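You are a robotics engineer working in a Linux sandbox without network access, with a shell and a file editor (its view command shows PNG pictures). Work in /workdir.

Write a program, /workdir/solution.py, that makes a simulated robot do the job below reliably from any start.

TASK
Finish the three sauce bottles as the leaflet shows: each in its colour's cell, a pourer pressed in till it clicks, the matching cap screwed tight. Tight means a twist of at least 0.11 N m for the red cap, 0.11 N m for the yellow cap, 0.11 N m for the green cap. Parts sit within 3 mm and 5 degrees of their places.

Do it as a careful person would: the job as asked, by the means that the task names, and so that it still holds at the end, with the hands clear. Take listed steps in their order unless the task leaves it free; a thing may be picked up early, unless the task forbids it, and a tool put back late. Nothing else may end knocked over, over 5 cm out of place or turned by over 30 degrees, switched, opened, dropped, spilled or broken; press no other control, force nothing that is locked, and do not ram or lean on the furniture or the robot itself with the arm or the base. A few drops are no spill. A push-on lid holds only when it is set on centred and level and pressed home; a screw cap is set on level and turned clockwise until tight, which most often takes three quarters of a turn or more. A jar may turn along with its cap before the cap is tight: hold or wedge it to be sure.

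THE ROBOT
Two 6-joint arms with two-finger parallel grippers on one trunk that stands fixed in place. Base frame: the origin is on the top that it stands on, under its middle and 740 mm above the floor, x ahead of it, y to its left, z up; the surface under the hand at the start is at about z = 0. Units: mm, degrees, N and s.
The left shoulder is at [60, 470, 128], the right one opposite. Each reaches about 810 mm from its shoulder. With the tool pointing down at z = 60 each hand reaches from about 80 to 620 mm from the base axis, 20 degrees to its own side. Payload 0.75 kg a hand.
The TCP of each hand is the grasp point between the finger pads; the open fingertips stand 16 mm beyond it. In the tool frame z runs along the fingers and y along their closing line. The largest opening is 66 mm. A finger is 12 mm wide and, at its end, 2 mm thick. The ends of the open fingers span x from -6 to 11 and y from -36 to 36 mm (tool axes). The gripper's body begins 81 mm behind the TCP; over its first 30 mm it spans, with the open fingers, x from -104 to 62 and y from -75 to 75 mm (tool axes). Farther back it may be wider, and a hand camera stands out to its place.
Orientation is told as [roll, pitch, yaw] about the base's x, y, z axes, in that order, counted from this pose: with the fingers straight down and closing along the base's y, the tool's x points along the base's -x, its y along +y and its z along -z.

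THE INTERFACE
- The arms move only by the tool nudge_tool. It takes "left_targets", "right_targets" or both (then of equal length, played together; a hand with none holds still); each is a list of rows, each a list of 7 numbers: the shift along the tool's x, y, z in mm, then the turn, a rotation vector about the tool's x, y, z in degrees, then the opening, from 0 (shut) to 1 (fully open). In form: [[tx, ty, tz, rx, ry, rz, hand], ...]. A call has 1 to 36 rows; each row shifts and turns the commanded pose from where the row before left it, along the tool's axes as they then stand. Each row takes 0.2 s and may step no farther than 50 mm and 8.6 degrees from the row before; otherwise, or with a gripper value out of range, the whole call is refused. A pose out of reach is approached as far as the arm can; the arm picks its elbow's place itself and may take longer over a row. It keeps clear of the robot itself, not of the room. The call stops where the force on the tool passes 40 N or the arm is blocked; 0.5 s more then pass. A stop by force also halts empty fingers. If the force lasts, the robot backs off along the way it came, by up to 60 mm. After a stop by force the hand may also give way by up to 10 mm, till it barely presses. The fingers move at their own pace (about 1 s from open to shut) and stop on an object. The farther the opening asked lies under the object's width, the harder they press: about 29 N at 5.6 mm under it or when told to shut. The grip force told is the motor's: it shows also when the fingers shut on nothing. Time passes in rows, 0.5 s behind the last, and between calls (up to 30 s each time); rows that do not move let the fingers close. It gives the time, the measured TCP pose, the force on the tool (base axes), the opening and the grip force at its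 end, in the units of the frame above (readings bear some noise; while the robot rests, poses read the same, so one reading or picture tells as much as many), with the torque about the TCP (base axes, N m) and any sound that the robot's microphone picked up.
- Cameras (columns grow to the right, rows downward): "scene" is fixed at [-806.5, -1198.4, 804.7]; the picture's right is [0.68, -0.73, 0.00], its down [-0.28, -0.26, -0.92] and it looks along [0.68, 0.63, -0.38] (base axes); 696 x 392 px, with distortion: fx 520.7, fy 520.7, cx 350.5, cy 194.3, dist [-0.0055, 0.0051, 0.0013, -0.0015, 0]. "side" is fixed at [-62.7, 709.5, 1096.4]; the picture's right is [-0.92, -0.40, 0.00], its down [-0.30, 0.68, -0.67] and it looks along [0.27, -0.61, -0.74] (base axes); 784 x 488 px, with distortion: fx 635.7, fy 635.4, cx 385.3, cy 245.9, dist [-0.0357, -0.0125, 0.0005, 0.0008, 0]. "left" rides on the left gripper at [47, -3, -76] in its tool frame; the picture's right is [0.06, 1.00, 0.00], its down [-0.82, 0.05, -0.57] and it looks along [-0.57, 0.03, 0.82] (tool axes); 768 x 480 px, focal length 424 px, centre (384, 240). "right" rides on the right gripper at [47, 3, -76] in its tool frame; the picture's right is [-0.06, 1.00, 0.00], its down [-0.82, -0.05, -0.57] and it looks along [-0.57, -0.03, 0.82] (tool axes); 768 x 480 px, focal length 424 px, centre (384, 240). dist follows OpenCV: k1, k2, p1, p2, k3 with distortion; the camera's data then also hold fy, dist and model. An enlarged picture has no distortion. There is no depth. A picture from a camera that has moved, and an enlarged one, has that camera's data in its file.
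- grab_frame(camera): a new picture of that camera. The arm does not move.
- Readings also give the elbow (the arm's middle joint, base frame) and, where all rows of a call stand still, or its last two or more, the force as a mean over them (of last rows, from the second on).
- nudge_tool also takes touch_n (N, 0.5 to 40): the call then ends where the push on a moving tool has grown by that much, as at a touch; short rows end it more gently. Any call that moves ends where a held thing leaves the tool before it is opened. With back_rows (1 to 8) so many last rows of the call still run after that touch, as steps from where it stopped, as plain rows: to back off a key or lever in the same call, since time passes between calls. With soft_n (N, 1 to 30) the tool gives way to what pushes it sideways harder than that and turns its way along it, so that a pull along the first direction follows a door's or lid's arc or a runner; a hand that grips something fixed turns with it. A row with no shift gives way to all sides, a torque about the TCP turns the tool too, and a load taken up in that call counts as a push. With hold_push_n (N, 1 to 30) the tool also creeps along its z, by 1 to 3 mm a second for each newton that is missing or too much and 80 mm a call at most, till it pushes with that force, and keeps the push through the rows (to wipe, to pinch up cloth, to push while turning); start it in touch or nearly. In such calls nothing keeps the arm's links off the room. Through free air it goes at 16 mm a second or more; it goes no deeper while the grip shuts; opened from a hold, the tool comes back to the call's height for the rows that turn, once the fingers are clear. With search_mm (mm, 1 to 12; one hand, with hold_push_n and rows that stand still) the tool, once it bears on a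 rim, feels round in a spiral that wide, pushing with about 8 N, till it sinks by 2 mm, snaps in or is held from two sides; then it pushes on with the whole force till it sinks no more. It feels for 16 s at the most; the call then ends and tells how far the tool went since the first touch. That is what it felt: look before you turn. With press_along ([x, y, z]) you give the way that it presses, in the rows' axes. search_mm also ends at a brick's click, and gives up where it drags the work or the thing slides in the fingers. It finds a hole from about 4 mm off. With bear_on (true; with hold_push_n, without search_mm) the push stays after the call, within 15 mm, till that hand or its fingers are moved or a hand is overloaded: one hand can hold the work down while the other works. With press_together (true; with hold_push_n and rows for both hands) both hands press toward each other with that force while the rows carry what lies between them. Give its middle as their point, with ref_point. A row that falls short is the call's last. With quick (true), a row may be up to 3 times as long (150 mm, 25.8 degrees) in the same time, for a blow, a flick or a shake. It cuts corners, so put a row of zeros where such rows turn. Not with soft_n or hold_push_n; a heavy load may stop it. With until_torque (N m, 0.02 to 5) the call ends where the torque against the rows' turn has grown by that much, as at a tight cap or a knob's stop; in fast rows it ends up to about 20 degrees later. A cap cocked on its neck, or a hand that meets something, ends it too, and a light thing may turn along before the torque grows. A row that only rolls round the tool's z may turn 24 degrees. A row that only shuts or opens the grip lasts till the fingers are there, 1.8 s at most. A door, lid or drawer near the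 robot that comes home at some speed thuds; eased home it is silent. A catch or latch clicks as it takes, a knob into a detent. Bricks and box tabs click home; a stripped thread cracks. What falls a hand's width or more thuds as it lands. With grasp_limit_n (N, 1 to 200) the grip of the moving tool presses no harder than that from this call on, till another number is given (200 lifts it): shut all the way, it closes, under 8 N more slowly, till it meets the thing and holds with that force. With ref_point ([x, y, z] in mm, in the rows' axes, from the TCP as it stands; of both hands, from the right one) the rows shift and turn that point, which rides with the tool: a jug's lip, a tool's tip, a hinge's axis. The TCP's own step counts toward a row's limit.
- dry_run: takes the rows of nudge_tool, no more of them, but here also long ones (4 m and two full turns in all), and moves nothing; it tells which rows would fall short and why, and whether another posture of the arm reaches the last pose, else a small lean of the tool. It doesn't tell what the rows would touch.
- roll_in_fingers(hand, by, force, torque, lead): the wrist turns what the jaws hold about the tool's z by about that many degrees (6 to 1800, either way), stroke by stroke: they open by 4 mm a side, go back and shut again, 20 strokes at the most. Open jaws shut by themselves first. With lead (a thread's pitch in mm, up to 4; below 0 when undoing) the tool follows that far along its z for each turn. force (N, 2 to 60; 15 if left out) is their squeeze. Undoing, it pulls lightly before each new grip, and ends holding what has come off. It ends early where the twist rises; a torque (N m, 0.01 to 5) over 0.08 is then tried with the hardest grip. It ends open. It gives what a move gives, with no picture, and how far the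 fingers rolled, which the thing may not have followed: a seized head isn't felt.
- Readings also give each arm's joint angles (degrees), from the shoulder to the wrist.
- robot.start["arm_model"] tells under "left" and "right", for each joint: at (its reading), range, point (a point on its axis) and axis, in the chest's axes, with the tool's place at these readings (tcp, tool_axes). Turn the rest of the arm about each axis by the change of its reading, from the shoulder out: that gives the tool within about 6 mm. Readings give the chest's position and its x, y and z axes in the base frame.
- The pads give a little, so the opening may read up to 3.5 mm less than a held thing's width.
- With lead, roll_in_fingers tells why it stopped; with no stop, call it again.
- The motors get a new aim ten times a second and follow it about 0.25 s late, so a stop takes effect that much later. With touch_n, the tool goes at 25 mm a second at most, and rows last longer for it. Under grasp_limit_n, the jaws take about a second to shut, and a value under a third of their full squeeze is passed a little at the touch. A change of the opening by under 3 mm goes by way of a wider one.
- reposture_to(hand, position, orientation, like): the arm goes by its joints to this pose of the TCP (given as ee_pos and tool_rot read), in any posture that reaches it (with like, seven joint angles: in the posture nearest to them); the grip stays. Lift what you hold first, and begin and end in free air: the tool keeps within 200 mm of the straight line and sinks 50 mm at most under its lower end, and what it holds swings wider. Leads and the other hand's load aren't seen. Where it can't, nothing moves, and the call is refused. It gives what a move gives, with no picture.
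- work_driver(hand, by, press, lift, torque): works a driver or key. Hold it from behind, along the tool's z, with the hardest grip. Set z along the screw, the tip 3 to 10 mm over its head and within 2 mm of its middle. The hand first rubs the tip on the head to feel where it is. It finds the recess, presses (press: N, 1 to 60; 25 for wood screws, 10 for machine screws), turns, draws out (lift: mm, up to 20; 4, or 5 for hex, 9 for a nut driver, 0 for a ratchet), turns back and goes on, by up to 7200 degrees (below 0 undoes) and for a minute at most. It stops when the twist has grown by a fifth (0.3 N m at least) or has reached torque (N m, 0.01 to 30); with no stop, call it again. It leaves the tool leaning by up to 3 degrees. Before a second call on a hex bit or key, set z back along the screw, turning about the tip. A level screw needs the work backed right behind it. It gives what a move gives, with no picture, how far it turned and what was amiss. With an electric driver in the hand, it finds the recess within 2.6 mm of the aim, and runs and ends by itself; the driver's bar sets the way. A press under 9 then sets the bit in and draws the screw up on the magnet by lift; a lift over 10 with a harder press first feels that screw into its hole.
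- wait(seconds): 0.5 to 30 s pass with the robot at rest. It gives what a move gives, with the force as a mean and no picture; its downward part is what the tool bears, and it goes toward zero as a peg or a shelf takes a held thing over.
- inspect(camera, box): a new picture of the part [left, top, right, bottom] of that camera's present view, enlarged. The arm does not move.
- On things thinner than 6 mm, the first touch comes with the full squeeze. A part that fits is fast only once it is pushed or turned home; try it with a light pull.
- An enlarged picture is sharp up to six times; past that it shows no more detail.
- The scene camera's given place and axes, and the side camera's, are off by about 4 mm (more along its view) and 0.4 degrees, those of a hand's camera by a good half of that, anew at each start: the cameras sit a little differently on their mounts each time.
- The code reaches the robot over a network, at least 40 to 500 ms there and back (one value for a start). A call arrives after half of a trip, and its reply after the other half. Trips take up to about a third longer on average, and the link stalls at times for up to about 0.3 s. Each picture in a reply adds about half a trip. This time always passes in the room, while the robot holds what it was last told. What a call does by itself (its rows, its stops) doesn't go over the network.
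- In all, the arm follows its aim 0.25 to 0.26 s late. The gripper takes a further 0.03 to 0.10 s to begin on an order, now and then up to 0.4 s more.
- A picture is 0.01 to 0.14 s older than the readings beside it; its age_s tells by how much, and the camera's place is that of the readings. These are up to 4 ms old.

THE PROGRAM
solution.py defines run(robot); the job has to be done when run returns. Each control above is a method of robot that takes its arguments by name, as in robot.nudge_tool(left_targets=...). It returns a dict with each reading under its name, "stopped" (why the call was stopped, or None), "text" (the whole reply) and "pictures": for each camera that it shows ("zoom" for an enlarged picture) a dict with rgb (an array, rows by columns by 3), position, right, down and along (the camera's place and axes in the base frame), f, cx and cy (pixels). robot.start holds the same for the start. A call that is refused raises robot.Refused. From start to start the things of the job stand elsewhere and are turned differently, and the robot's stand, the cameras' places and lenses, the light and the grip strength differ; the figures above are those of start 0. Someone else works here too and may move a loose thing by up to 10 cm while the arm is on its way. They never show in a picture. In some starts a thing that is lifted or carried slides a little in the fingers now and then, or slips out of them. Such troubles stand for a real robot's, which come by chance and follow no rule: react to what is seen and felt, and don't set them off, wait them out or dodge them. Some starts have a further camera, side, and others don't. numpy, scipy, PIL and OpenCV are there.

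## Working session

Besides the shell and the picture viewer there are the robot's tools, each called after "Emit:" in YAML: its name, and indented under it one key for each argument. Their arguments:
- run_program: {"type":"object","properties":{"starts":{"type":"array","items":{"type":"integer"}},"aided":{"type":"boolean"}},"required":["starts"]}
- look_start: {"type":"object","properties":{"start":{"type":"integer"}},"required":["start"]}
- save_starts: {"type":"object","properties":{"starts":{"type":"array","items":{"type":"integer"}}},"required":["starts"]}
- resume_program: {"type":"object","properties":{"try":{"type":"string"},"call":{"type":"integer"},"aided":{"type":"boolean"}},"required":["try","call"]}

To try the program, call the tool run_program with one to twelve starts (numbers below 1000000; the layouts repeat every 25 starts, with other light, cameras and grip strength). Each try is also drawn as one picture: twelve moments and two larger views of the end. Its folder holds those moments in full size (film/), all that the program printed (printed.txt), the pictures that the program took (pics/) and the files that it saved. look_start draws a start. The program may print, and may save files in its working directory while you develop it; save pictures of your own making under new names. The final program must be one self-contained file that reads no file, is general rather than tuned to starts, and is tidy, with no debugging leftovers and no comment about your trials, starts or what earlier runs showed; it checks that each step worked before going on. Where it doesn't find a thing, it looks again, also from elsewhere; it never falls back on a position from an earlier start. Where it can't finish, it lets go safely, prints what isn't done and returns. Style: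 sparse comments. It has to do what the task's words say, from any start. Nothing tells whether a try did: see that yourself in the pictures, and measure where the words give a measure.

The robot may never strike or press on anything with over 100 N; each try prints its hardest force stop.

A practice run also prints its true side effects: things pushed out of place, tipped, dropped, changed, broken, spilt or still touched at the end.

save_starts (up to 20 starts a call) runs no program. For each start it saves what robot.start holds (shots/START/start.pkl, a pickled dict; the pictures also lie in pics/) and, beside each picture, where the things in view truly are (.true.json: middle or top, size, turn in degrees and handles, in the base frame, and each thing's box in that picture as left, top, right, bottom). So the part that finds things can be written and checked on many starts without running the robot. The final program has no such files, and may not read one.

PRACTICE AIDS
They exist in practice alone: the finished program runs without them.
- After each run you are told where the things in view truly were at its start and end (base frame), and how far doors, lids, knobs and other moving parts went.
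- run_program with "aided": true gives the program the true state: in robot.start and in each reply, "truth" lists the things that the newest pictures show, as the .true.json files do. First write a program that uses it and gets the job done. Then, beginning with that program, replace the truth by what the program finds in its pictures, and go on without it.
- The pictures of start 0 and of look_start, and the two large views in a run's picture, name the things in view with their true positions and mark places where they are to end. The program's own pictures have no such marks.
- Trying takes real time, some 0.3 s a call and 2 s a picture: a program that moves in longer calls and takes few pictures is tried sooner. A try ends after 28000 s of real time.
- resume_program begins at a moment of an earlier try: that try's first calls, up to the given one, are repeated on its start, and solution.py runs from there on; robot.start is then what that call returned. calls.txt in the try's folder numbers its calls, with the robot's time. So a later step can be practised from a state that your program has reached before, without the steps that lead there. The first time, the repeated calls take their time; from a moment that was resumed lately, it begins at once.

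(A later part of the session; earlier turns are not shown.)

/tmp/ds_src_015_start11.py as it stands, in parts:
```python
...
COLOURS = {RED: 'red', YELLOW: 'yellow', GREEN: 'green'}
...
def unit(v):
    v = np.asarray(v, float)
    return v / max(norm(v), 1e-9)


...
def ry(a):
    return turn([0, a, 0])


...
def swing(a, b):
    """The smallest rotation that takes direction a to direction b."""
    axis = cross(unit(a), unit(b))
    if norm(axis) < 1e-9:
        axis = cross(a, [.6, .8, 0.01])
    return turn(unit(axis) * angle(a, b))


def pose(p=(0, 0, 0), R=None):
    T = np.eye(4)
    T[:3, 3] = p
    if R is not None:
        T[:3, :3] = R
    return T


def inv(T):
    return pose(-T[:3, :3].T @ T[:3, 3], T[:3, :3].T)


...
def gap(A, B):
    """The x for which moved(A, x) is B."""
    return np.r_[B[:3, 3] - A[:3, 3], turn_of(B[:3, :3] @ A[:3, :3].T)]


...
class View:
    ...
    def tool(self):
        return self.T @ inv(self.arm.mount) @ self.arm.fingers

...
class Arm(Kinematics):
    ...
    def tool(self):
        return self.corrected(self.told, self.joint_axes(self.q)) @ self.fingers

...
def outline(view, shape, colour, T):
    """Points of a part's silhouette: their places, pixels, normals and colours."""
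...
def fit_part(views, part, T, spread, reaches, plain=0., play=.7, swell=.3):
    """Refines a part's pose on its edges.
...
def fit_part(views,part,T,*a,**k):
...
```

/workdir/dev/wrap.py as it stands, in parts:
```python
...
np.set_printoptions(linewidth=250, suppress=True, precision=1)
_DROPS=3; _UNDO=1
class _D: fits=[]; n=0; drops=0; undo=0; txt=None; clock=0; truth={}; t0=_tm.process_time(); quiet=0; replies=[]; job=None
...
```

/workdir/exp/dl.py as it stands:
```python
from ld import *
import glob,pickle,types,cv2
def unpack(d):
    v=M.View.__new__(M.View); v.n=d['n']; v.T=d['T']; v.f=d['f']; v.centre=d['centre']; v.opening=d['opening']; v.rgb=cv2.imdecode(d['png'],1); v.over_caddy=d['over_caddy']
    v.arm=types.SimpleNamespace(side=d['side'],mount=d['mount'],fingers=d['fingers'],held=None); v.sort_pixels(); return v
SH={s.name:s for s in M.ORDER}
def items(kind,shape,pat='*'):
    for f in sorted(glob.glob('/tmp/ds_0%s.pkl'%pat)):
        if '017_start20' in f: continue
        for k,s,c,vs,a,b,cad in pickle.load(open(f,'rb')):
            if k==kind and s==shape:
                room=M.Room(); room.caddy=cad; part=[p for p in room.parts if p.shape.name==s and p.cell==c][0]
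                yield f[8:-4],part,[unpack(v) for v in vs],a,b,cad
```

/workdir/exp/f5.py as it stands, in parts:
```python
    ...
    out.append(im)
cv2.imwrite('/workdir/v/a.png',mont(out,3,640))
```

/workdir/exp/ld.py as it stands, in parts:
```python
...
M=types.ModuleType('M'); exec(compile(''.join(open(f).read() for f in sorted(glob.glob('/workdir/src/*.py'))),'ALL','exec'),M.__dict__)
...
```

```bash
cd /workdir/exp && cat > t10.py <<'E'
from dl import *
import itertools
np.set_printoptions(precision=1,suppress=True)
ims=[]
for run,part,views,h0,h1,cad in items('held','bottle',sys.argv[1]):
    if M.COLOURS[part.cell][0] not in sys.argv[2]: continue
    view=views[0]; tool=view.tool; res=[]
    down=M.unit(-tool[2,:3]*[1,0,1]); axes=np.kron(np.eye(2),tool[:3,:3]@M.swing(M.UP,down))
    for slide,pitch in itertools.product((0,3,6,10),(0,-4,4,-8,8)):
        slid=int(bool(slide or pitch))
        fit=M.fit_part([view],part,tool@M.pose(down*slide,M.ry(pitch))@h0,axes*(.25,.4,.5+slid/2,.4,.5+slid/2,.6),(3,2,1.5,1,1)[1-slid:],.5,swell=1.5)
        if fit: res.append((fit['share']-.04*slid-.005*abs(pitch),slide,pitch,fit))
    res.sort(key=lambda r:-r[0]); fit=res[0][3]
    print(run,view.n,[(round(r[0],2),r[1],r[2]) for r in res[:3]],M.gap(h0,M.inv(tool)@fit['T']))
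    im=view.rgb[...,::-1].copy()
    for p in M.outline(view,part.shape,part.colour,fit['T'])[1]: cv2.circle(im,(int(p[0]*16),int(p[1]*16)),22,(255,0,255),-1,16,4)
    cv2.putText(im,'%d %.2f'%(view.n,fit['share']),(200,460),0,.8,(255,255,255),2); ims.append(im[:,184:584])
ims=ims[:12]; ims+=[ims[0]*0]*(-len(ims)%4)
cv2.imwrite('/workdir/v/a.png',np.vstack([np.hstack(ims[i:i+4]) for i in range(0,len(ims),4)]))
E
OMP_NUM_THREADS=1 python3 t10.py 17_start17 g
```

```text
017_start17 111 [(np.float64(0.33), 3, 0), (np.float64(0.33), 6, 0), (np.float64(0.31), 0, 0)] [-1.9  0.3  3.4 -0.2 -2.9  0.4]
017_start17 112 [(np.float64(0.35), 0, 0), (np.float64(0.25), 6, 0), (np.float64(0.23), 0, 4)] [-0.5 -0.1 -0.1  0.1 -0.5  0.1]
017_start17 114 [(np.float64(0.28), 3, 0), (np.float64(0.28), 0, 0), (np.float64(0.23), 0, 4)] [ 0.6 -0.1  0.2  0.1  0.5  0.2]
017_start17 116 [(np.float64(0.27), 0, 0), (np.float64(0.23), 0, 4), (np.float64(0.22), 6, 0)] [-0.  -0.   0.   0.  -0.1  0. ]
017_start17 121 [(np.float64(0.27), 0, 0), (np.float64(0.24), 0, -4), (np.float64(0.22), 3, -4)] [-0.3  0.3  0.1 -0.2 -0.4  0.1]
017_start17 143 [(np.float64(0.18), 6, -4), (np.float64(0.14), 10, 4), (np.float64(0.13), 0, -8)] [-6.5  0.4  7.3 -0.6 -6.8 -0.1]
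017_start17 144 [(np.float64(0.17), 6, -4), (np.float64(0.15), 0, -4), (np.float64(0.15), 10, -8)] [-6.5  0.4  7.5 -0.6 -6.9 -0.1]
017_start17 146 [(np.float64(0.19), 10, -4), (np.float64(0.16), 0, -4), (np.float64(0.14), 0, 0)] [-7.  -0.1  9.  -0.4 -7.2 -0.1]
017_start17 148 [(np.float64(0.27), 0, 0), (np.float64(0.22), 3, 0), (np.float64(0.21), 0, -4)] [-1.5 -0.1 -0.9 -0.1 -0.5 -0.3]
017_start17 153 [(np.float64(0.3), 0, 0), (np.float64(0.24), 0, -4), (np.float64(0.18), 3, 0)] [-1.7  0.  -0.8  0.  -0.9  0.2]
017_start17 158 [(np.float64(0.27), 0, 0), (np.float64(0.19), 0, -4), (np.float64(0.19), 3, 0)] [-0.1 -0.2 -1.   0.1  0.4  0.1]
017_start17 160 [(np.float64(0.24), 0, 0), (np.float64(0.2), 0, -4), (np.float64(0.17), 3, 0)] [ 0.1 -0.  -1.   0.2  1.  -0. ]
017_start17 162 [(np.float64(0.26), 0, 0), (np.float64(0.22), 0, -4), (np.float64(0.22), 0, 4)] [ 0.3  0.4 -1.2 -0.   0.9 -0.1]
017_start17 167 [(np.float64(0.27), 0, 0), (np.float64(0.18), 0, 4), (np.float64(0.18), 0, -4)] [ 0.  -0.2 -1.   0.2  0.6  0.2]
```

View /workdir/v/a.png

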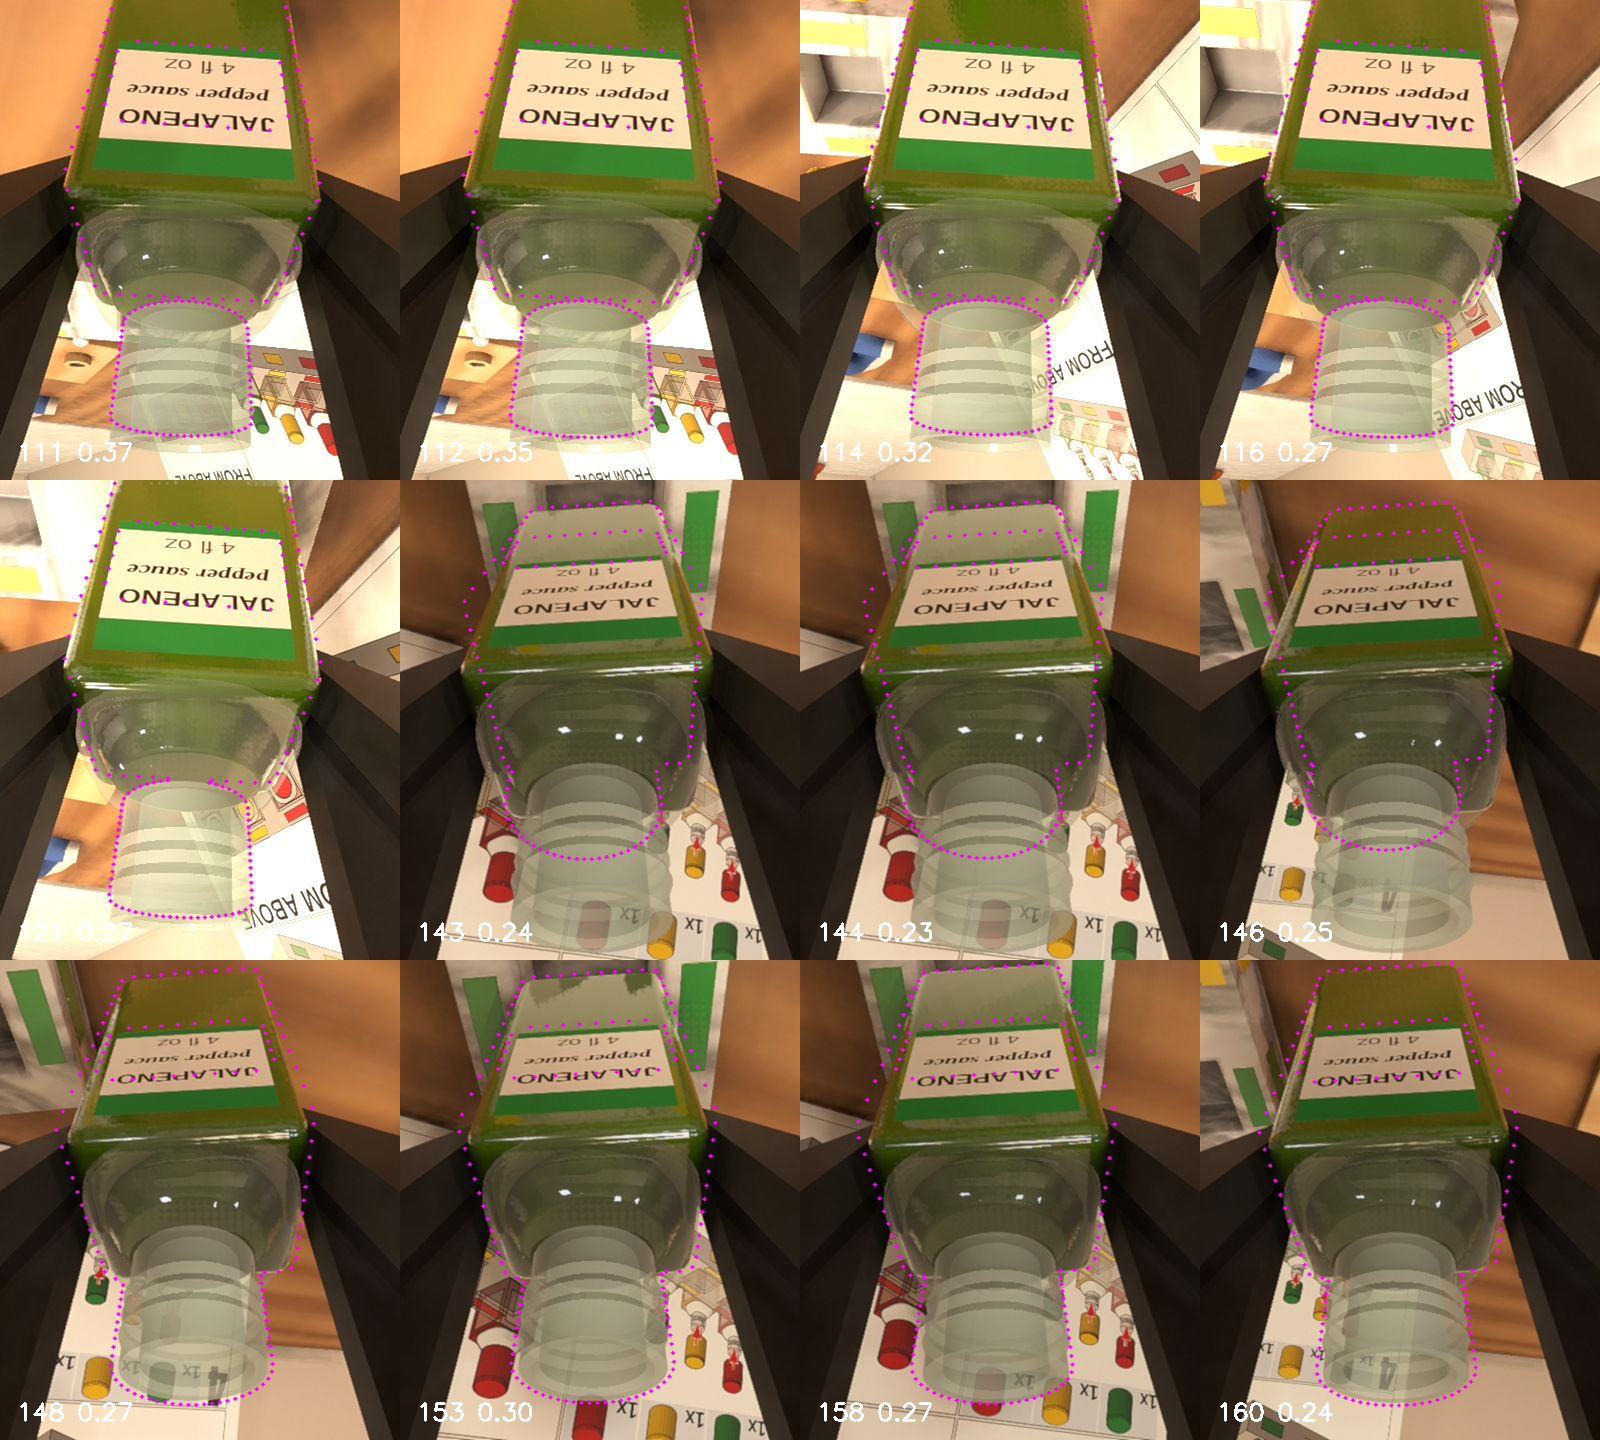

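```bash
cd /workdir && sed -i 's/^_DROPS=3; _UNDO=1/_DROPS=0; _UNDO=0/' dev/wrap.py && grep -n "_DROPS" dev/wrap.py | head && wc src/*.py && cat mk.sh ed.py
```

```text
6:_DROPS=0; _UNDO=0
26:            if _DROPS and name=='nudge_tool':
28:                if arm.held and arm.held.seat is None and _D.drops<_DROPS and s.rng.random()<.045:
  136   399  2871 src/a_geom.py
  271  1854 13193 src/b_view.py
  175  1201  8948 src/c_arm.py
  147   941  7436 src/d_move.py
  199  1330  9702 src/e_parts.py
  136   961  6666 src/f_room.py
  195  1283 10089 src/g_find.py
  221  1620 11827 src/h_plan.py
  240  1457 11701 src/i_rig.py
  303  1648 13933 src/j_job.py
 2023 12694 96366 total
#!/bin/bash
cd /workdir; if [ "$1" = final ]; then cat src/*.py > solution.py; else cat src/*.py dev/wrap.py > solution.py; fi; python3 -m py_compile solution.py && wc -l solution.py
def sub(f,a,b,n=1):
    f=f if '/' in f else [x for x in __import__('glob').glob('/workdir/src/*.py') if x.split('/')[-1].startswith(f)][0]
    s=open(f).read(); assert s.count(a)>=1,(f,a); assert n==0 or s.count(a)==1,('many',f,a); open(f,'w').write(s.replace(a,b))
def cut(f,a,b,new):
    """replace from the start of a up to (not including) b"""
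    f=f if '/' in f else [x for x in __import__('glob').glob('/workdir/src/*.py') if x.split('/')[-1].startswith(f)][0]
    s=open(f).read(); i=s.index(a); j=s.index(b,i) if b else len(s); open(f,'w').write(s[:i]+new+s[j:])
```

```bash
cd /workdir && cat src/i_rig.py
```

```text
# ---------------------------------------------------------------- looking about

SURVEY, HOLLOW = [(330, 430), (210, 170), (420, 170)], .15


def levelled(T):
    """Takes a pose that is all but upright to be so."""
    return pose(T[:3, 3], swing(T[:3, 2], UP) @ T[:3, :3]) if angle(T[:3, 2], UP) < 4.5 else T


def flipped(T, shape):
    return T @ about(shape.middle, rx(180))


def hollowness(view, T):
    """How much darker than its rim the foot of a cap is; None if it doesn't show."""
    rim, inside = apply(T, ring(13.6, 0)), apply(T, lathe((3, 0), (6, 0), (9, 0)))
    if unit(view.T[:3, 3] - T[:3, 3]) @ T[:3, 2] > -.35 or (view.labels_at(rim) == HIDDEN).mean() > .2:
        return None
    rim, inside = [sample(view.rgb, view.project(P)[None])[0].max(1) + 10. for P in (rim, inside)]
    return float(np.log(np.median(rim) / np.percentile(inside, 30)))


class Rig:
    """Both arms, and what their cameras show."""

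    def __init__(self, robot):
        self.robot, self.room, self.surveys = robot, Room(), 0
        self.arms = [Arm(side, self, robot.start) for side in ('left', 'right')]
        self.calibration, self.parked = Calibration(self.arms), []

    def call(self, name, **arguments):
        reply = getattr(self.robot, name)(**arguments)
        for arm in self.arms:
            arm.read(reply)
            if arm.held and re.search('heard:.*(snap|click)', reply['text']):
                arm.held.clicked = True
        return reply

    def move(self, arm, q, **options):
        for step in (40, 20, 12):
            vias = None if q is None else self.room.route(arm, q)
            if vias is None:
                raise Trouble('no clear way')
            if not arm.swing_to(vias, step, rest=1, **options)['stopped']:
                return
            arm.line(shifted(arm.tool, UP * 40))
        raise Trouble('stopped on the way')

    def park(self, arm):
        if arm not in self.parked:
            self.move(arm, arm.joints_for(pose([230, -430 * arm.sign, 280], DOWN)), grip=FULL_OPEN)
            self.parked.append(arm)

    def go(self, arm, q, **options):
        """Takes an arm to joint angles, with the other one out of the way."""
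        self.park(self.arms[arm is self.arms[0]])
        self.parked = [other for other in self.parked if other is not arm]
        self.move(arm, q, **options)

    def look(self, arm):
        view = arm.look()
        if arm.held:
            self.watch_hold(arm, view)
        self.watch_caddy(view)
        return view

    def watch_hold(self, arm, view):
        """Measures how the part sits in the fingers, and hides it in the picture."""
        part, tool, hold, best = arm.held, view.tool, arm.hold, .3
        down = unit(-tool[2, :3] * [1, 0, 1])
        axes = np.kron(np.eye(2), tool[:3, :3] @ swing(UP, down))
        for slide, pitch in itertools.product((0, 3, 6, 10), (0, -4, 4, -8, 8) if part.shape is BOTTLE else [0]):
            slid = int(bool(slide or pitch))
            fit = fit_part([view], part, tool @ pose(down * slide, ry(pitch)) @ hold,
                           axes * (.25, .4, .5 + slid / 2, .4, .5 + slid / 2, .6), (3, 2, 1.5, 1, 1)[1 - slid:], .5,
                           swell=1.5)
            merit = fit['share'] - .04 * slid - .005 * abs(pitch) if fit else 0
            if merit > best:
                best, arm.hold = merit, inv(tool) @ fit['T']
        for points, _ in part.shape.pieces:
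            view.hide(cv2.convexHull(view.project(apply(tool @ arm.hold, points)).astype(np.float32)))

    def watch_caddy(self, view):
        """Notes where the picture shows the caddy, and learns the arm's errors from it."""
        found, calibration = spot_caddy(view), self.calibration
        fit = calibration.places and fit_caddy(view, inv(calibration.caddy) @ view.T, (12, 8, 4, 2, 2))
        if found and (not fit or found['count'] > fit['count'] + 10):
            fit = found
        if fit and fit['whole']:
            if not calibration.places or calibration.weigh(view, fit)[0] > 40 > 2 * calibration.weigh(view, fit, True)[0]:
                calibration.new_place(on_table(view.T @ inv(fit['camera'])))
                calibration.add(view, fit)
            elif not view.arm.held and calibration.weigh(view, fit)[0] < 40:
                calibration.add(view, fit)
            self.room.caddy = calibration.caddy
            view.place()
        if fit and fit['fair']:
            surprise, camera = calibration.weigh(view, fit)
            view.over_caddy = camera if surprise < 40 else None

    def caddy_in(self, view):
        """The caddy's pose as it is seen from a view."""
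        return self.room.caddy if view.over_caddy is None else view.T @ inv(view.over_caddy)

    def visit(self, arm, point, distance, merit, floor):
        """Takes a picture of a point from the clear posture of most merit; None if there is none."""
        for scale in (1, 1.3, 1.7):
            options = sorted(outlooks(arm, point, distance * scale), key=lambda option: -merit(*option))
            for q, _ in options:
                if (arm.tool_at(q)[2, 3] > floor and self.room.clearance(arm, [q])[0] > 30
                        and self.room.route(arm, q) is not None):
                    self.go(arm, q, grip=None if arm.held else FULL_OPEN)
                    return self.look(arm)
        return None

    def vantage(self, arm, view, tool, points):
        """Joint angles level with a pose, from which points show past the fingers and their load as they are in view."""
        def merit(q):
            T = arm.tool_at(q)
            return (view.labels_at(points, T @ inv(view.tool) @ view.T) != HIDDEN).mean() - .002 * norm(gap(T, tool))

        qs = [arm.reach(shifted(tool, d), 15) for d in grid(*[range(-96, 97, 12)] * 2, [0])]
        qs = sorted((q for q in qs if q is not None), key=merit, reverse=True)
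        return next((q for q in qs if self.room.clearance(arm, [q])[0] > 12), None)

    def inspect(self, arm, point, distance, count, floor=0):
        """Pictures of a point from different sides."""
        views = []

        def merit(q, sight):
            apart = min([45] + [angle(sight, point - view.T[:3, 3]) for view in views])
            return apart - .15 * travel(q, arm.q) - max(angle(sight, -UP) - 28, 0)

        for _ in range(count):
            views += filter(None, [self.visit(arm, point, distance, merit, floor)])
        for view in views:
            view.place()
        return views

    def calibrate(self, arm):
        """Looks at the caddy from the postures that tell most about an arm's errors."""
        tried = []

        def merit(q, _):
            apart = min([25] + [travel(q, other) for other in tried])
            return self.calibration.gain(arm, q) - .02 * travel(q, arm.q) + .3 * apart

        while len(tried) < 4 or len(tried) < 11 and sum(s[0] is arm for s in self.calibration.sightings) < 7:
            self.visit(arm, self.room.caddy[:3, 3] + UP * CADDY_TOP, (300, 250)[len(tried) % 2], merit, 170)
            tried.append(arm.q)

    def survey(self):
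        """Looks over the whole table, each time from other places, and finds all that is loose on it."""
        room, views, offset = self.room, [], rz(140 * self.surveys)[:, 0] * 50 * bool(self.surveys)
        for arm in sorted(self.arms, key=lambda arm: abs(arm.tool[1, 3]), reverse=True):
            own = [view for x, y in SURVEY for view in self.inspect(arm, offset + (x, -arm.sign * y, 0), 400, 3, 170)]
            if not self.surveys and len(own) > 3:
                arm.fingers = find_fingers(own)
            views += own
        self.surveys += 1
        if room.caddy is None:
            raise Trouble('the caddy was not found')
        for arm in sorted(self.arms, key=lambda arm: arm in self.parked):
            if sum(s[0] is arm for s in self.calibration.sightings) < 7 or room.seen is None:
                self.calibrate(arm)
        for view in views:
            view.place()
        map_table(room, views)
        search, loose = Search(room, views, TABLE_LOW, TABLE_HIGH), [part for part in room.parts if part.seat is None]
        for part in loose:
            part.loose = None
        for part in loose:
            part.loose = search.find(part)
        pourers = sorted((part for part in loose if part.shape is POURER and part.T is not None),
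                         key=lambda part: (room.caddy @ part.home)[1, 3])
        for part, T in zip(pourers, sorted((part.T for part in pourers), key=lambda T: T[1, 3])):
            part.loose = T
        map_cloths(room, views)

    def find_seat(self, arm, part):
        """Looks for a part at its place and measures how it sits there; tells whether it is there."""
        shape, home = part.shape, part.home
        views = self.inspect(arm, apply(self.room.caddy @ home, UP * shape.height * .8), 170 + shape.height / 3, 3, 165)
        if not views:
            raise Trouble('its place cannot be seen')
        caddy = self.caddy_in(views[-1])
        if shape is POURER:
            fits = [find_top(views, shape, caddy @ home, np.arange(-1.5, 12, .5))]
        else:
            fits = [fit_part(views, part, caddy @ shifted(home, UP * up), (2, 2, 4, 3, 3, 5), (5, 3, 2, 1, 1))
                    for up in (0, 6, 12)]
        fit = max(filter(None, fits), key=lambda fit: fit['share'], default=dict(share=0))
        if fit['share'] < {BOTTLE: .3, POURER: .85, CAP: .45}[shape]:
            return False
        part.seat = inv(caddy) @ fit['T']
        return True

    def find_again(self, part):
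        """Looks for a part at its place if it was lost near there, about where it was lost, and then everywhere."""
        if part.lost_at is not None:
            near = np.clip(part.lost_at * [1, 1, 0], [150, -500, 0], [520, 500, 0])
            arm = self.arms[int(near[1] < 0)]
            if norm((self.room.caddy @ part.home)[:2, 3] - near[:2]) < 100 and self.find_seat(arm, part):
                return
            views = self.inspect(arm, near, 340, 4, 150)
            part.loose = Search(self.room, views, near[:2] - 170, near[:2] + 170).find(part)
        if part.loose is None:
            self.survey()
        if part.loose is None:
            raise Trouble('not found')

    def examine(self, arm, part):
        """Measures a loose part from close by; gives the pictures."""
        shape, before = part.shape, part.centre
        views = self.inspect(arm, before + UP * 8, 160 + .7 * shape.height, 3, 100 + before[2])
        guesses = [part.T, flipped(part.T, shape)]
        if shape is not BOTTLE:
            guesses += [pose(before - R @ shape.middle, R) for R in resting_ways(shape)]
        fit = best_fit(views, part, guesses, (8, 5, 3, 2, 1, 1))
        if not fit or fit['share'] < shape.sure * (.7 if norm(apply(fit['T'], shape.middle) - before) < 4 else 1):
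            part.lose(before)
            raise Trouble('it is not where it was')
        part.loose = fit['T']
        if shape is CAP:
            part.loose = self.open_end_first(arm, part, views)
        return views

    def open_end_first(self, arm, part, views):
        """A cap's pose, with its foot at the open end."""
        ends = [part.T, flipped(part.T, CAP)]
        for _ in range(3):
            shown = [[h for h in (hollowness(view, T) for view in views) if h is not None] for T in ends]
            if any(shown):
                foot, top = [np.mean(values) if values else HOLLOW for values in shown]
                return ends[int(top > foot)]
            views += filter(None, [self.visit(arm, part.centre, 190, lambda q, sight: abs(sight @ part.T[:3, 2]), 80)])
        raise Trouble('its open end does not show')
```

```bash
cd /workdir && cat src/j_job.py
```

```text
# ---------------------------------------------------------------- the job

LEAD, TIGHT = 3.3, .16


class Job(Rig):
    """Fits the parts one by one."""

    def take(self, arm, part, hold, tool, views):
        """Closes the fingers on a part, after a last look from just before it."""
        shape, way = part.shape, tool[:3, 2]
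        qs = [arm.reach(drawn_back(tool, shape, hold.T) @ pose(-UP * back)) for back in (12, 6, 0)]
        self.go(arm, next((q for q in qs if q is not None), None), grip=hold.opening)
        views = views + [self.look(arm)]
        if part.seat is None:
            for view in views:
                view.place()
            fit = fit_part(views, part, part.T, (2, 2, 2, 3, 3, 3), (3, 2, 1, 1))
            if not fit or fit['last'] < .25:
                raise Trouble('it is not before the fingers')
            part.loose = levelled(fit['T'])
        tool = aligned(tool, hold.T, levelled(part.T), shape)
        arm.settle(drawn_back(tool, shape, hold.T), .5 + shape.width / 50, 3, way)
        arm.line(tool, 5)
        if 2.5 < gap(arm.tool, tool)[:3] @ way < 12:
            arm.line(tool @ pose(-UP * 1.5), 3)
        if norm(gap(arm.tool, tool)[:3]) > 4.5:
            raise Trouble('the fingers did not get round it')
        reached = inv(arm.tool) @ tool
        arm.send([], grip=0, rest=3)
        if not shape.width - 4 < arm.opening < 1.025 * hold.width + 1.2:
            raise Trouble('the fingers did not close on it as they should')
        arm.held, arm.hold, arm.width = part, shifted(hold.T, reached[:3, 3] * [1, 0, 1]), hold.width

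    def lift(self, arm):
        """Raises the held part clear of where it stands; gives a picture of it."""
        part = arm.held
        part.seat, part.loose, part.clicked, part.fastenings = None, part.T, False, 0
        sunk = part.shape.level + part.shape.entry - part.T[2, 3]
        arm.line(shifted(arm.tool, UP * (sunk + 12 if 0 < sunk < part.shape.entry + 5 else 30)), 5)
        return self.look(arm)

    def let_go(self, arm):
        """Opens the fingers and draws them back."""
        shape, hold = arm.held.shape, arm.hold
        arm.relax()
        arm.held = None
        arm.send([], grip=arm.opening + shape.opening - shape.width, rest=2)
        arm.line(drawn_back(arm.tool, shape, hold), 6)

    def set_down(self, arm, plan):
        """Sets the held part where it is best taken anew, or else where it came from."""
        part = arm.held
        tool = plan.to_table(arm, Hold(arm.hold, 0, arm.width, arm.width + part.shape.opening - part.shape.width, 0))[1]
        tool = aligned(arm.tool, arm.hold, part.loose, part.shape) if tool is None else tool
        T = tool @ arm.hold
        self.go(arm, arm.reach(shifted(tool, UP * 30)))
        self.look(arm)
        tool = aligned(tool, arm.hold, T, part.shape)
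        arm.line(shifted(tool, UP * 6), 6)
        arm.line(shifted(tool, -UP * 2.5), 1.5, rest=1)
        T = arm.tool @ arm.hold
        part.loose = standing(T) if T[2, 2] > .7 else T
        self.let_go(arm)

    def sight_place(self, part, view):
        """Where the held part must go, by a picture; None if that does not show."""
        place = self.caddy_in(view) @ part.home
        if part.shape is BOTTLE:
            return None if view.over_caddy is None else place
        below = part.beneath[-1].shape
        fit = find_top([view], below, shifted(place, UP * (below.level - part.shape.level)))
        seen = shifted(fit['T'], UP * (part.shape.level - below.level))
        return seen if fit['share'] > (.7 if below is BOTTLE else .9) and norm(gap(place, seen)[:3]) < 4 else None

    def line_up(self, arm, tool):
        """Brings the held part to just over its place; gives the tool's pose for when it is home."""
        part, view, place = arm.held, self.look(arm), None
        shape, home = part.shape, self.room.caddy @ part.home
        if shape is BOTTLE:
            signs = apply(self.room.caddy, CADDY_SPOTS[EDGE_CLASS != PALE])
        else:
            signs = apply(home, lathe((8, 6), (16, 6), (24, 6))) + UP * 20 * (shape is CAP)
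        for height in (60, 25, 95):
            self.go(arm, self.vantage(arm, view, shifted(tool, UP * (shape.entry + height)), signs))
            view = self.look(arm)
            seen = self.sight_place(part, view)
            place = place if seen is None else seen
            if place is not None and height == 25:
                break
        if place is None and shape is BOTTLE:  # glare can wash out the caddy's marks from right above
            place = self.room.caddy @ part.home
        if place is None or norm(gap(home, place)[:3]) > 15:
            raise Trouble('its place is not where it was')
        self.go(arm, arm.reach(shifted(tool, UP * (shape.entry + 15))))
        for _ in range(3):
            hold = arm.hold
            if shape is CAP and (angle(hold[:3, 2], -UP) > 6 or norm(hold[:2, 3]) > 3):
                raise Trouble('it sits askew in the fingers')
            tool = aligned(tool, pose(hold[:3, 3], DOWN) if shape is CAP else hold, place, shape)
            arm.settle(shifted(tool, UP * shape.entry), .6)
            self.look(arm)
            slide = (tool @ arm.hold - tool @ hold)[:3, 3]
            if part.clicked or norm(slide[:2]) < 1:
                return shifted(tool, -UP * slide[2])
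        raise Trouble('it keeps sliding in the fingers')

    def lower(self, arm, tool, height, step=2.):
        """Lowers the tool to a height over a pose; tells by how much it stays above that pose."""
        arm.line(shifted(tool, UP * height), step, rest=1)
        return apply(arm.tool, arm.tip)[2] - apply(tool, arm.tip)[2]

    def enter(self, arm, tool):
        """Gets the held part over the rim of its place."""
        shape = arm.held.shape
        aim, low, high = {BOTTLE: (24, -9, 29), POURER: (3, -9, 6.5), CAP: (1, 3.5, 12)}[shape]
        for _ in range(2):
            tool = self.line_up(arm, tool)
            height = self.lower(arm, tool, aim)
            if height > high:
                height = self.lower(arm, tool, max(aim, height - 9))
            if low < height <= high:
                return tool
            arm.relax()
            arm.line(shifted(tool, UP * (shape.entry + 15)), 5)
        raise Trouble('it does not go in')

    def press(self, arm):
        """Pushes the held pourer down till it clicks."""
        light = arm.force[2]
        for _ in range(16):
            if arm.held.clicked or arm.force[2] - light > 28:
                break
            if arm.send([shifted(arm.command, -UP * 2.5)], rest=1)['stopped']:
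                break
        return arm.held.clicked

    def stroke(self, arm):
        """The angles between which the wrist is free to roll."""
        rolls = np.arange(-165, 166, 10.)
        free = self.room.clearance(arm, [np.r_[arm.q[:5], roll] for roll in rolls], CAP.opening, arm.held.beneath)
        runs = ndimage.label(free > min(7, free.max() - 1))[0]
        return rolls[runs == runs[np.argmin(abs(rolls - arm.q[5]) + 999 * (runs == 0))]][[0, -1]]

    def regrip(self, arm, roll):
        """Takes the cap anew with the wrist at that angle; gives the twist felt on the way there."""
        arm.relax()
        arm.send([], grip=CAP.opening - 5, rest=2)
        arm.roll(roll - arm.q[5], 8)
        twist = arm.twist
        arm.send([], grip=0, rest=3)
        return twist

    def tighten(self, arm, idle):
        """Turns on by small steps; tells whether the cap holds against a twist well over the idle one."""
        twists = []
        for _ in range(12):
            arm.roll(1.5, 1, rest=1)
            twists.append(arm.twist - idle)
            if len(twists) > 1 and np.mean(twists[-2:]) > TIGHT + .08:
                return True
            if len(twists) > 3 and np.mean(twists[-2:]) < .05:
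                return False
        return np.mean(twists[-5:]) > TIGHT

    def screw(self, arm):
        """Turns the held cap down, stroke by stroke, till it is tight."""
        (low, high), idle, turned = self.stroke(arm), [], 0
        while turned < 1500:
            if arm.q[5] > high - 35:
                idle.append(-self.regrip(arm, low))
            before, usual = arm.q[5], np.median(idle or [.1])
            stopped = arm.roll(min(high - 20 - before, 100), 5, LEAD, until_torque=.1)['stopped']
            turned += max(arm.q[5] - before, 10)
            if not stopped and arm.twist < usual + .08:
                idle.append(arm.twist)
            elif self.tighten(arm, usual):
                return True
        return False

    def unscrew(self, arm):
        """Turns the held cap back till it is off its thread."""
        low, high = self.stroke(arm)
        for _ in range(int(np.ceil(900 / max(high - low, 90)))):
            self.regrip(arm, high)
            arm.roll(low - arm.q[5], 5, LEAD)

    def fasten(self, arm, tool):
        """Takes the held part home from within the rim, and lets go; tells whether it clicked or came tight."""
        part, fast = arm.held, True
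        part.seat, part.fastenings = part.home, part.fastenings + 1
        if part.shape is BOTTLE:
            self.lower(arm, tool, -2, 3)
        else:
            fast = self.press(arm) if part.shape is POURER else self.screw(arm)
        self.let_go(arm)
        self.calibration.new_place(self.room.caddy, 1.5)
        return fast

    def advance(self, part):
        """One grasp: fits a part, or brings it to where the next grasp can."""
        if part.T is None:
            self.find_again(part)
        if part.shape is BOTTLE and part.at_home:
            part.done = True
            return
        arm = Plan(self.arms, part).choose()[0] or self.arms[int(part.centre[1] < 0)]
        views = self.examine(arm, part) if part.seat is None else []
        plan = Plan(self.arms, part)
        taker, hold, tool = plan.choose(arm)
        if taker is None:
            raise Trouble('no way to take it')
        if taker is not arm:
            return
        part.misses.append((arm, tool))
        self.take(arm, part, hold, tool, views)
        part.misses.pop()
        cocked = part.shape is CAP and part.seat is not None and (part.fastenings > 1 or not part.upright)
        if cocked:
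            self.unscrew(arm)
        if cocked or part.seat is None or part.shape is BOTTLE:
            self.lift(arm)
            tool = plan.to_place(arm, hold._replace(T=arm.hold))[1]
            if tool is None:
                self.set_down(arm, plan)
                return
            tool = self.enter(arm, tool)
        fast = self.fasten(arm, tool)
        if not self.find_seat(arm, part):
            part.lose(part.centre)
            raise Trouble('it is not in its place')
        part.done = fast and part.at_home
        if not part.done:
            raise Trouble('it is not home')

    def free_hands(self, part):
        """After a trouble, lets go of the part where that is safe, and backs off."""
        for arm in [arm for arm in self.arms if arm not in self.parked]:
            arm.relax()
            if not arm.held:
                arm.send([], grip=max(arm.opening + 8, part.shape.opening), rest=2)
                arm.line(arm.tool @ pose(-UP * 40), 6)
            elif part.seat is not None:
                self.let_go(arm)
            else:
                arm.line(shifted(arm.tool, UP * 40), 5)
                self.set_down(arm, Plan(self.arms, part))

    def put_down_here(self, arm):
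        """The last resort: lowers the held part onto whatever is under it."""
        part = arm.held
        points = apply(arm.tool @ arm.hold, part.shape.points)
        drops = np.arange(0, points[:, 2].min())
        free = self.room.distance(points - UP * drops[:, None, None], [part]).min(1) > 1
        arm.line(shifted(arm.tool, -UP * np.cumprod(free).sum()), 4)
        part.lose(arm.tool[:3, 3])
        self.let_go(arm)

    def attempt(self, what, step, *arguments):
        try:
            step(*arguments)
            return True
        except (Trouble, self.robot.Refused) as trouble:
            print(f'{what}: {trouble}')
            return False

    def finish(self, part):
        """One round of attempts at a part."""
        part.rounds, troubles = part.rounds + 1, 0
        if part.rounds > 1 and part.loose is not None and part.seat is None:
            self.attempt('survey', self.survey)
        for _ in range(8):
            if not self.attempt(part, self.advance, part):
                troubles += 1
                any(self.attempt(part, self.free_hands, part) for _ in range(3))
                for arm in [arm for arm in self.arms if arm.held]:
                    self.attempt(part, self.put_down_here, arm)
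            if part.done or troubles == 3:
                return

    def next_part(self):
        """Bottles go first, then pourers, then caps, each time the easiest; what keeps failing waits till the end."""
        def urgency(part):
            return part.rounds > 1, ORDER.index(part.shape), part.rounds

        parts = [part for part in self.room.parts
                 if not part.done and part.rounds < 3 and len(part.beneath) == ORDER.index(part.shape)]
        parts = [part for part in parts if urgency(part) == min(map(urgency, parts))]
        return min(parts, key=lambda part: np.inf if part.T is None else Plan(self.arms, part).prospect(part.T),
                   default=None)

    def work(self):
        if any(self.attempt('survey', self.survey) for _ in range(3)):
            while not any(arm.held for arm in self.arms) and (part := self.next_part()):
                self.finish(part)
        for arm in self.arms:
            self.attempt('parking', self.park, arm)
        left = [str(part) for part in self.room.parts if not part.done]
        print('Not done: ' + ', '.join(left) if left else 'All three bottles are finished.')


def run(robot):
    Job(robot).work()
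```

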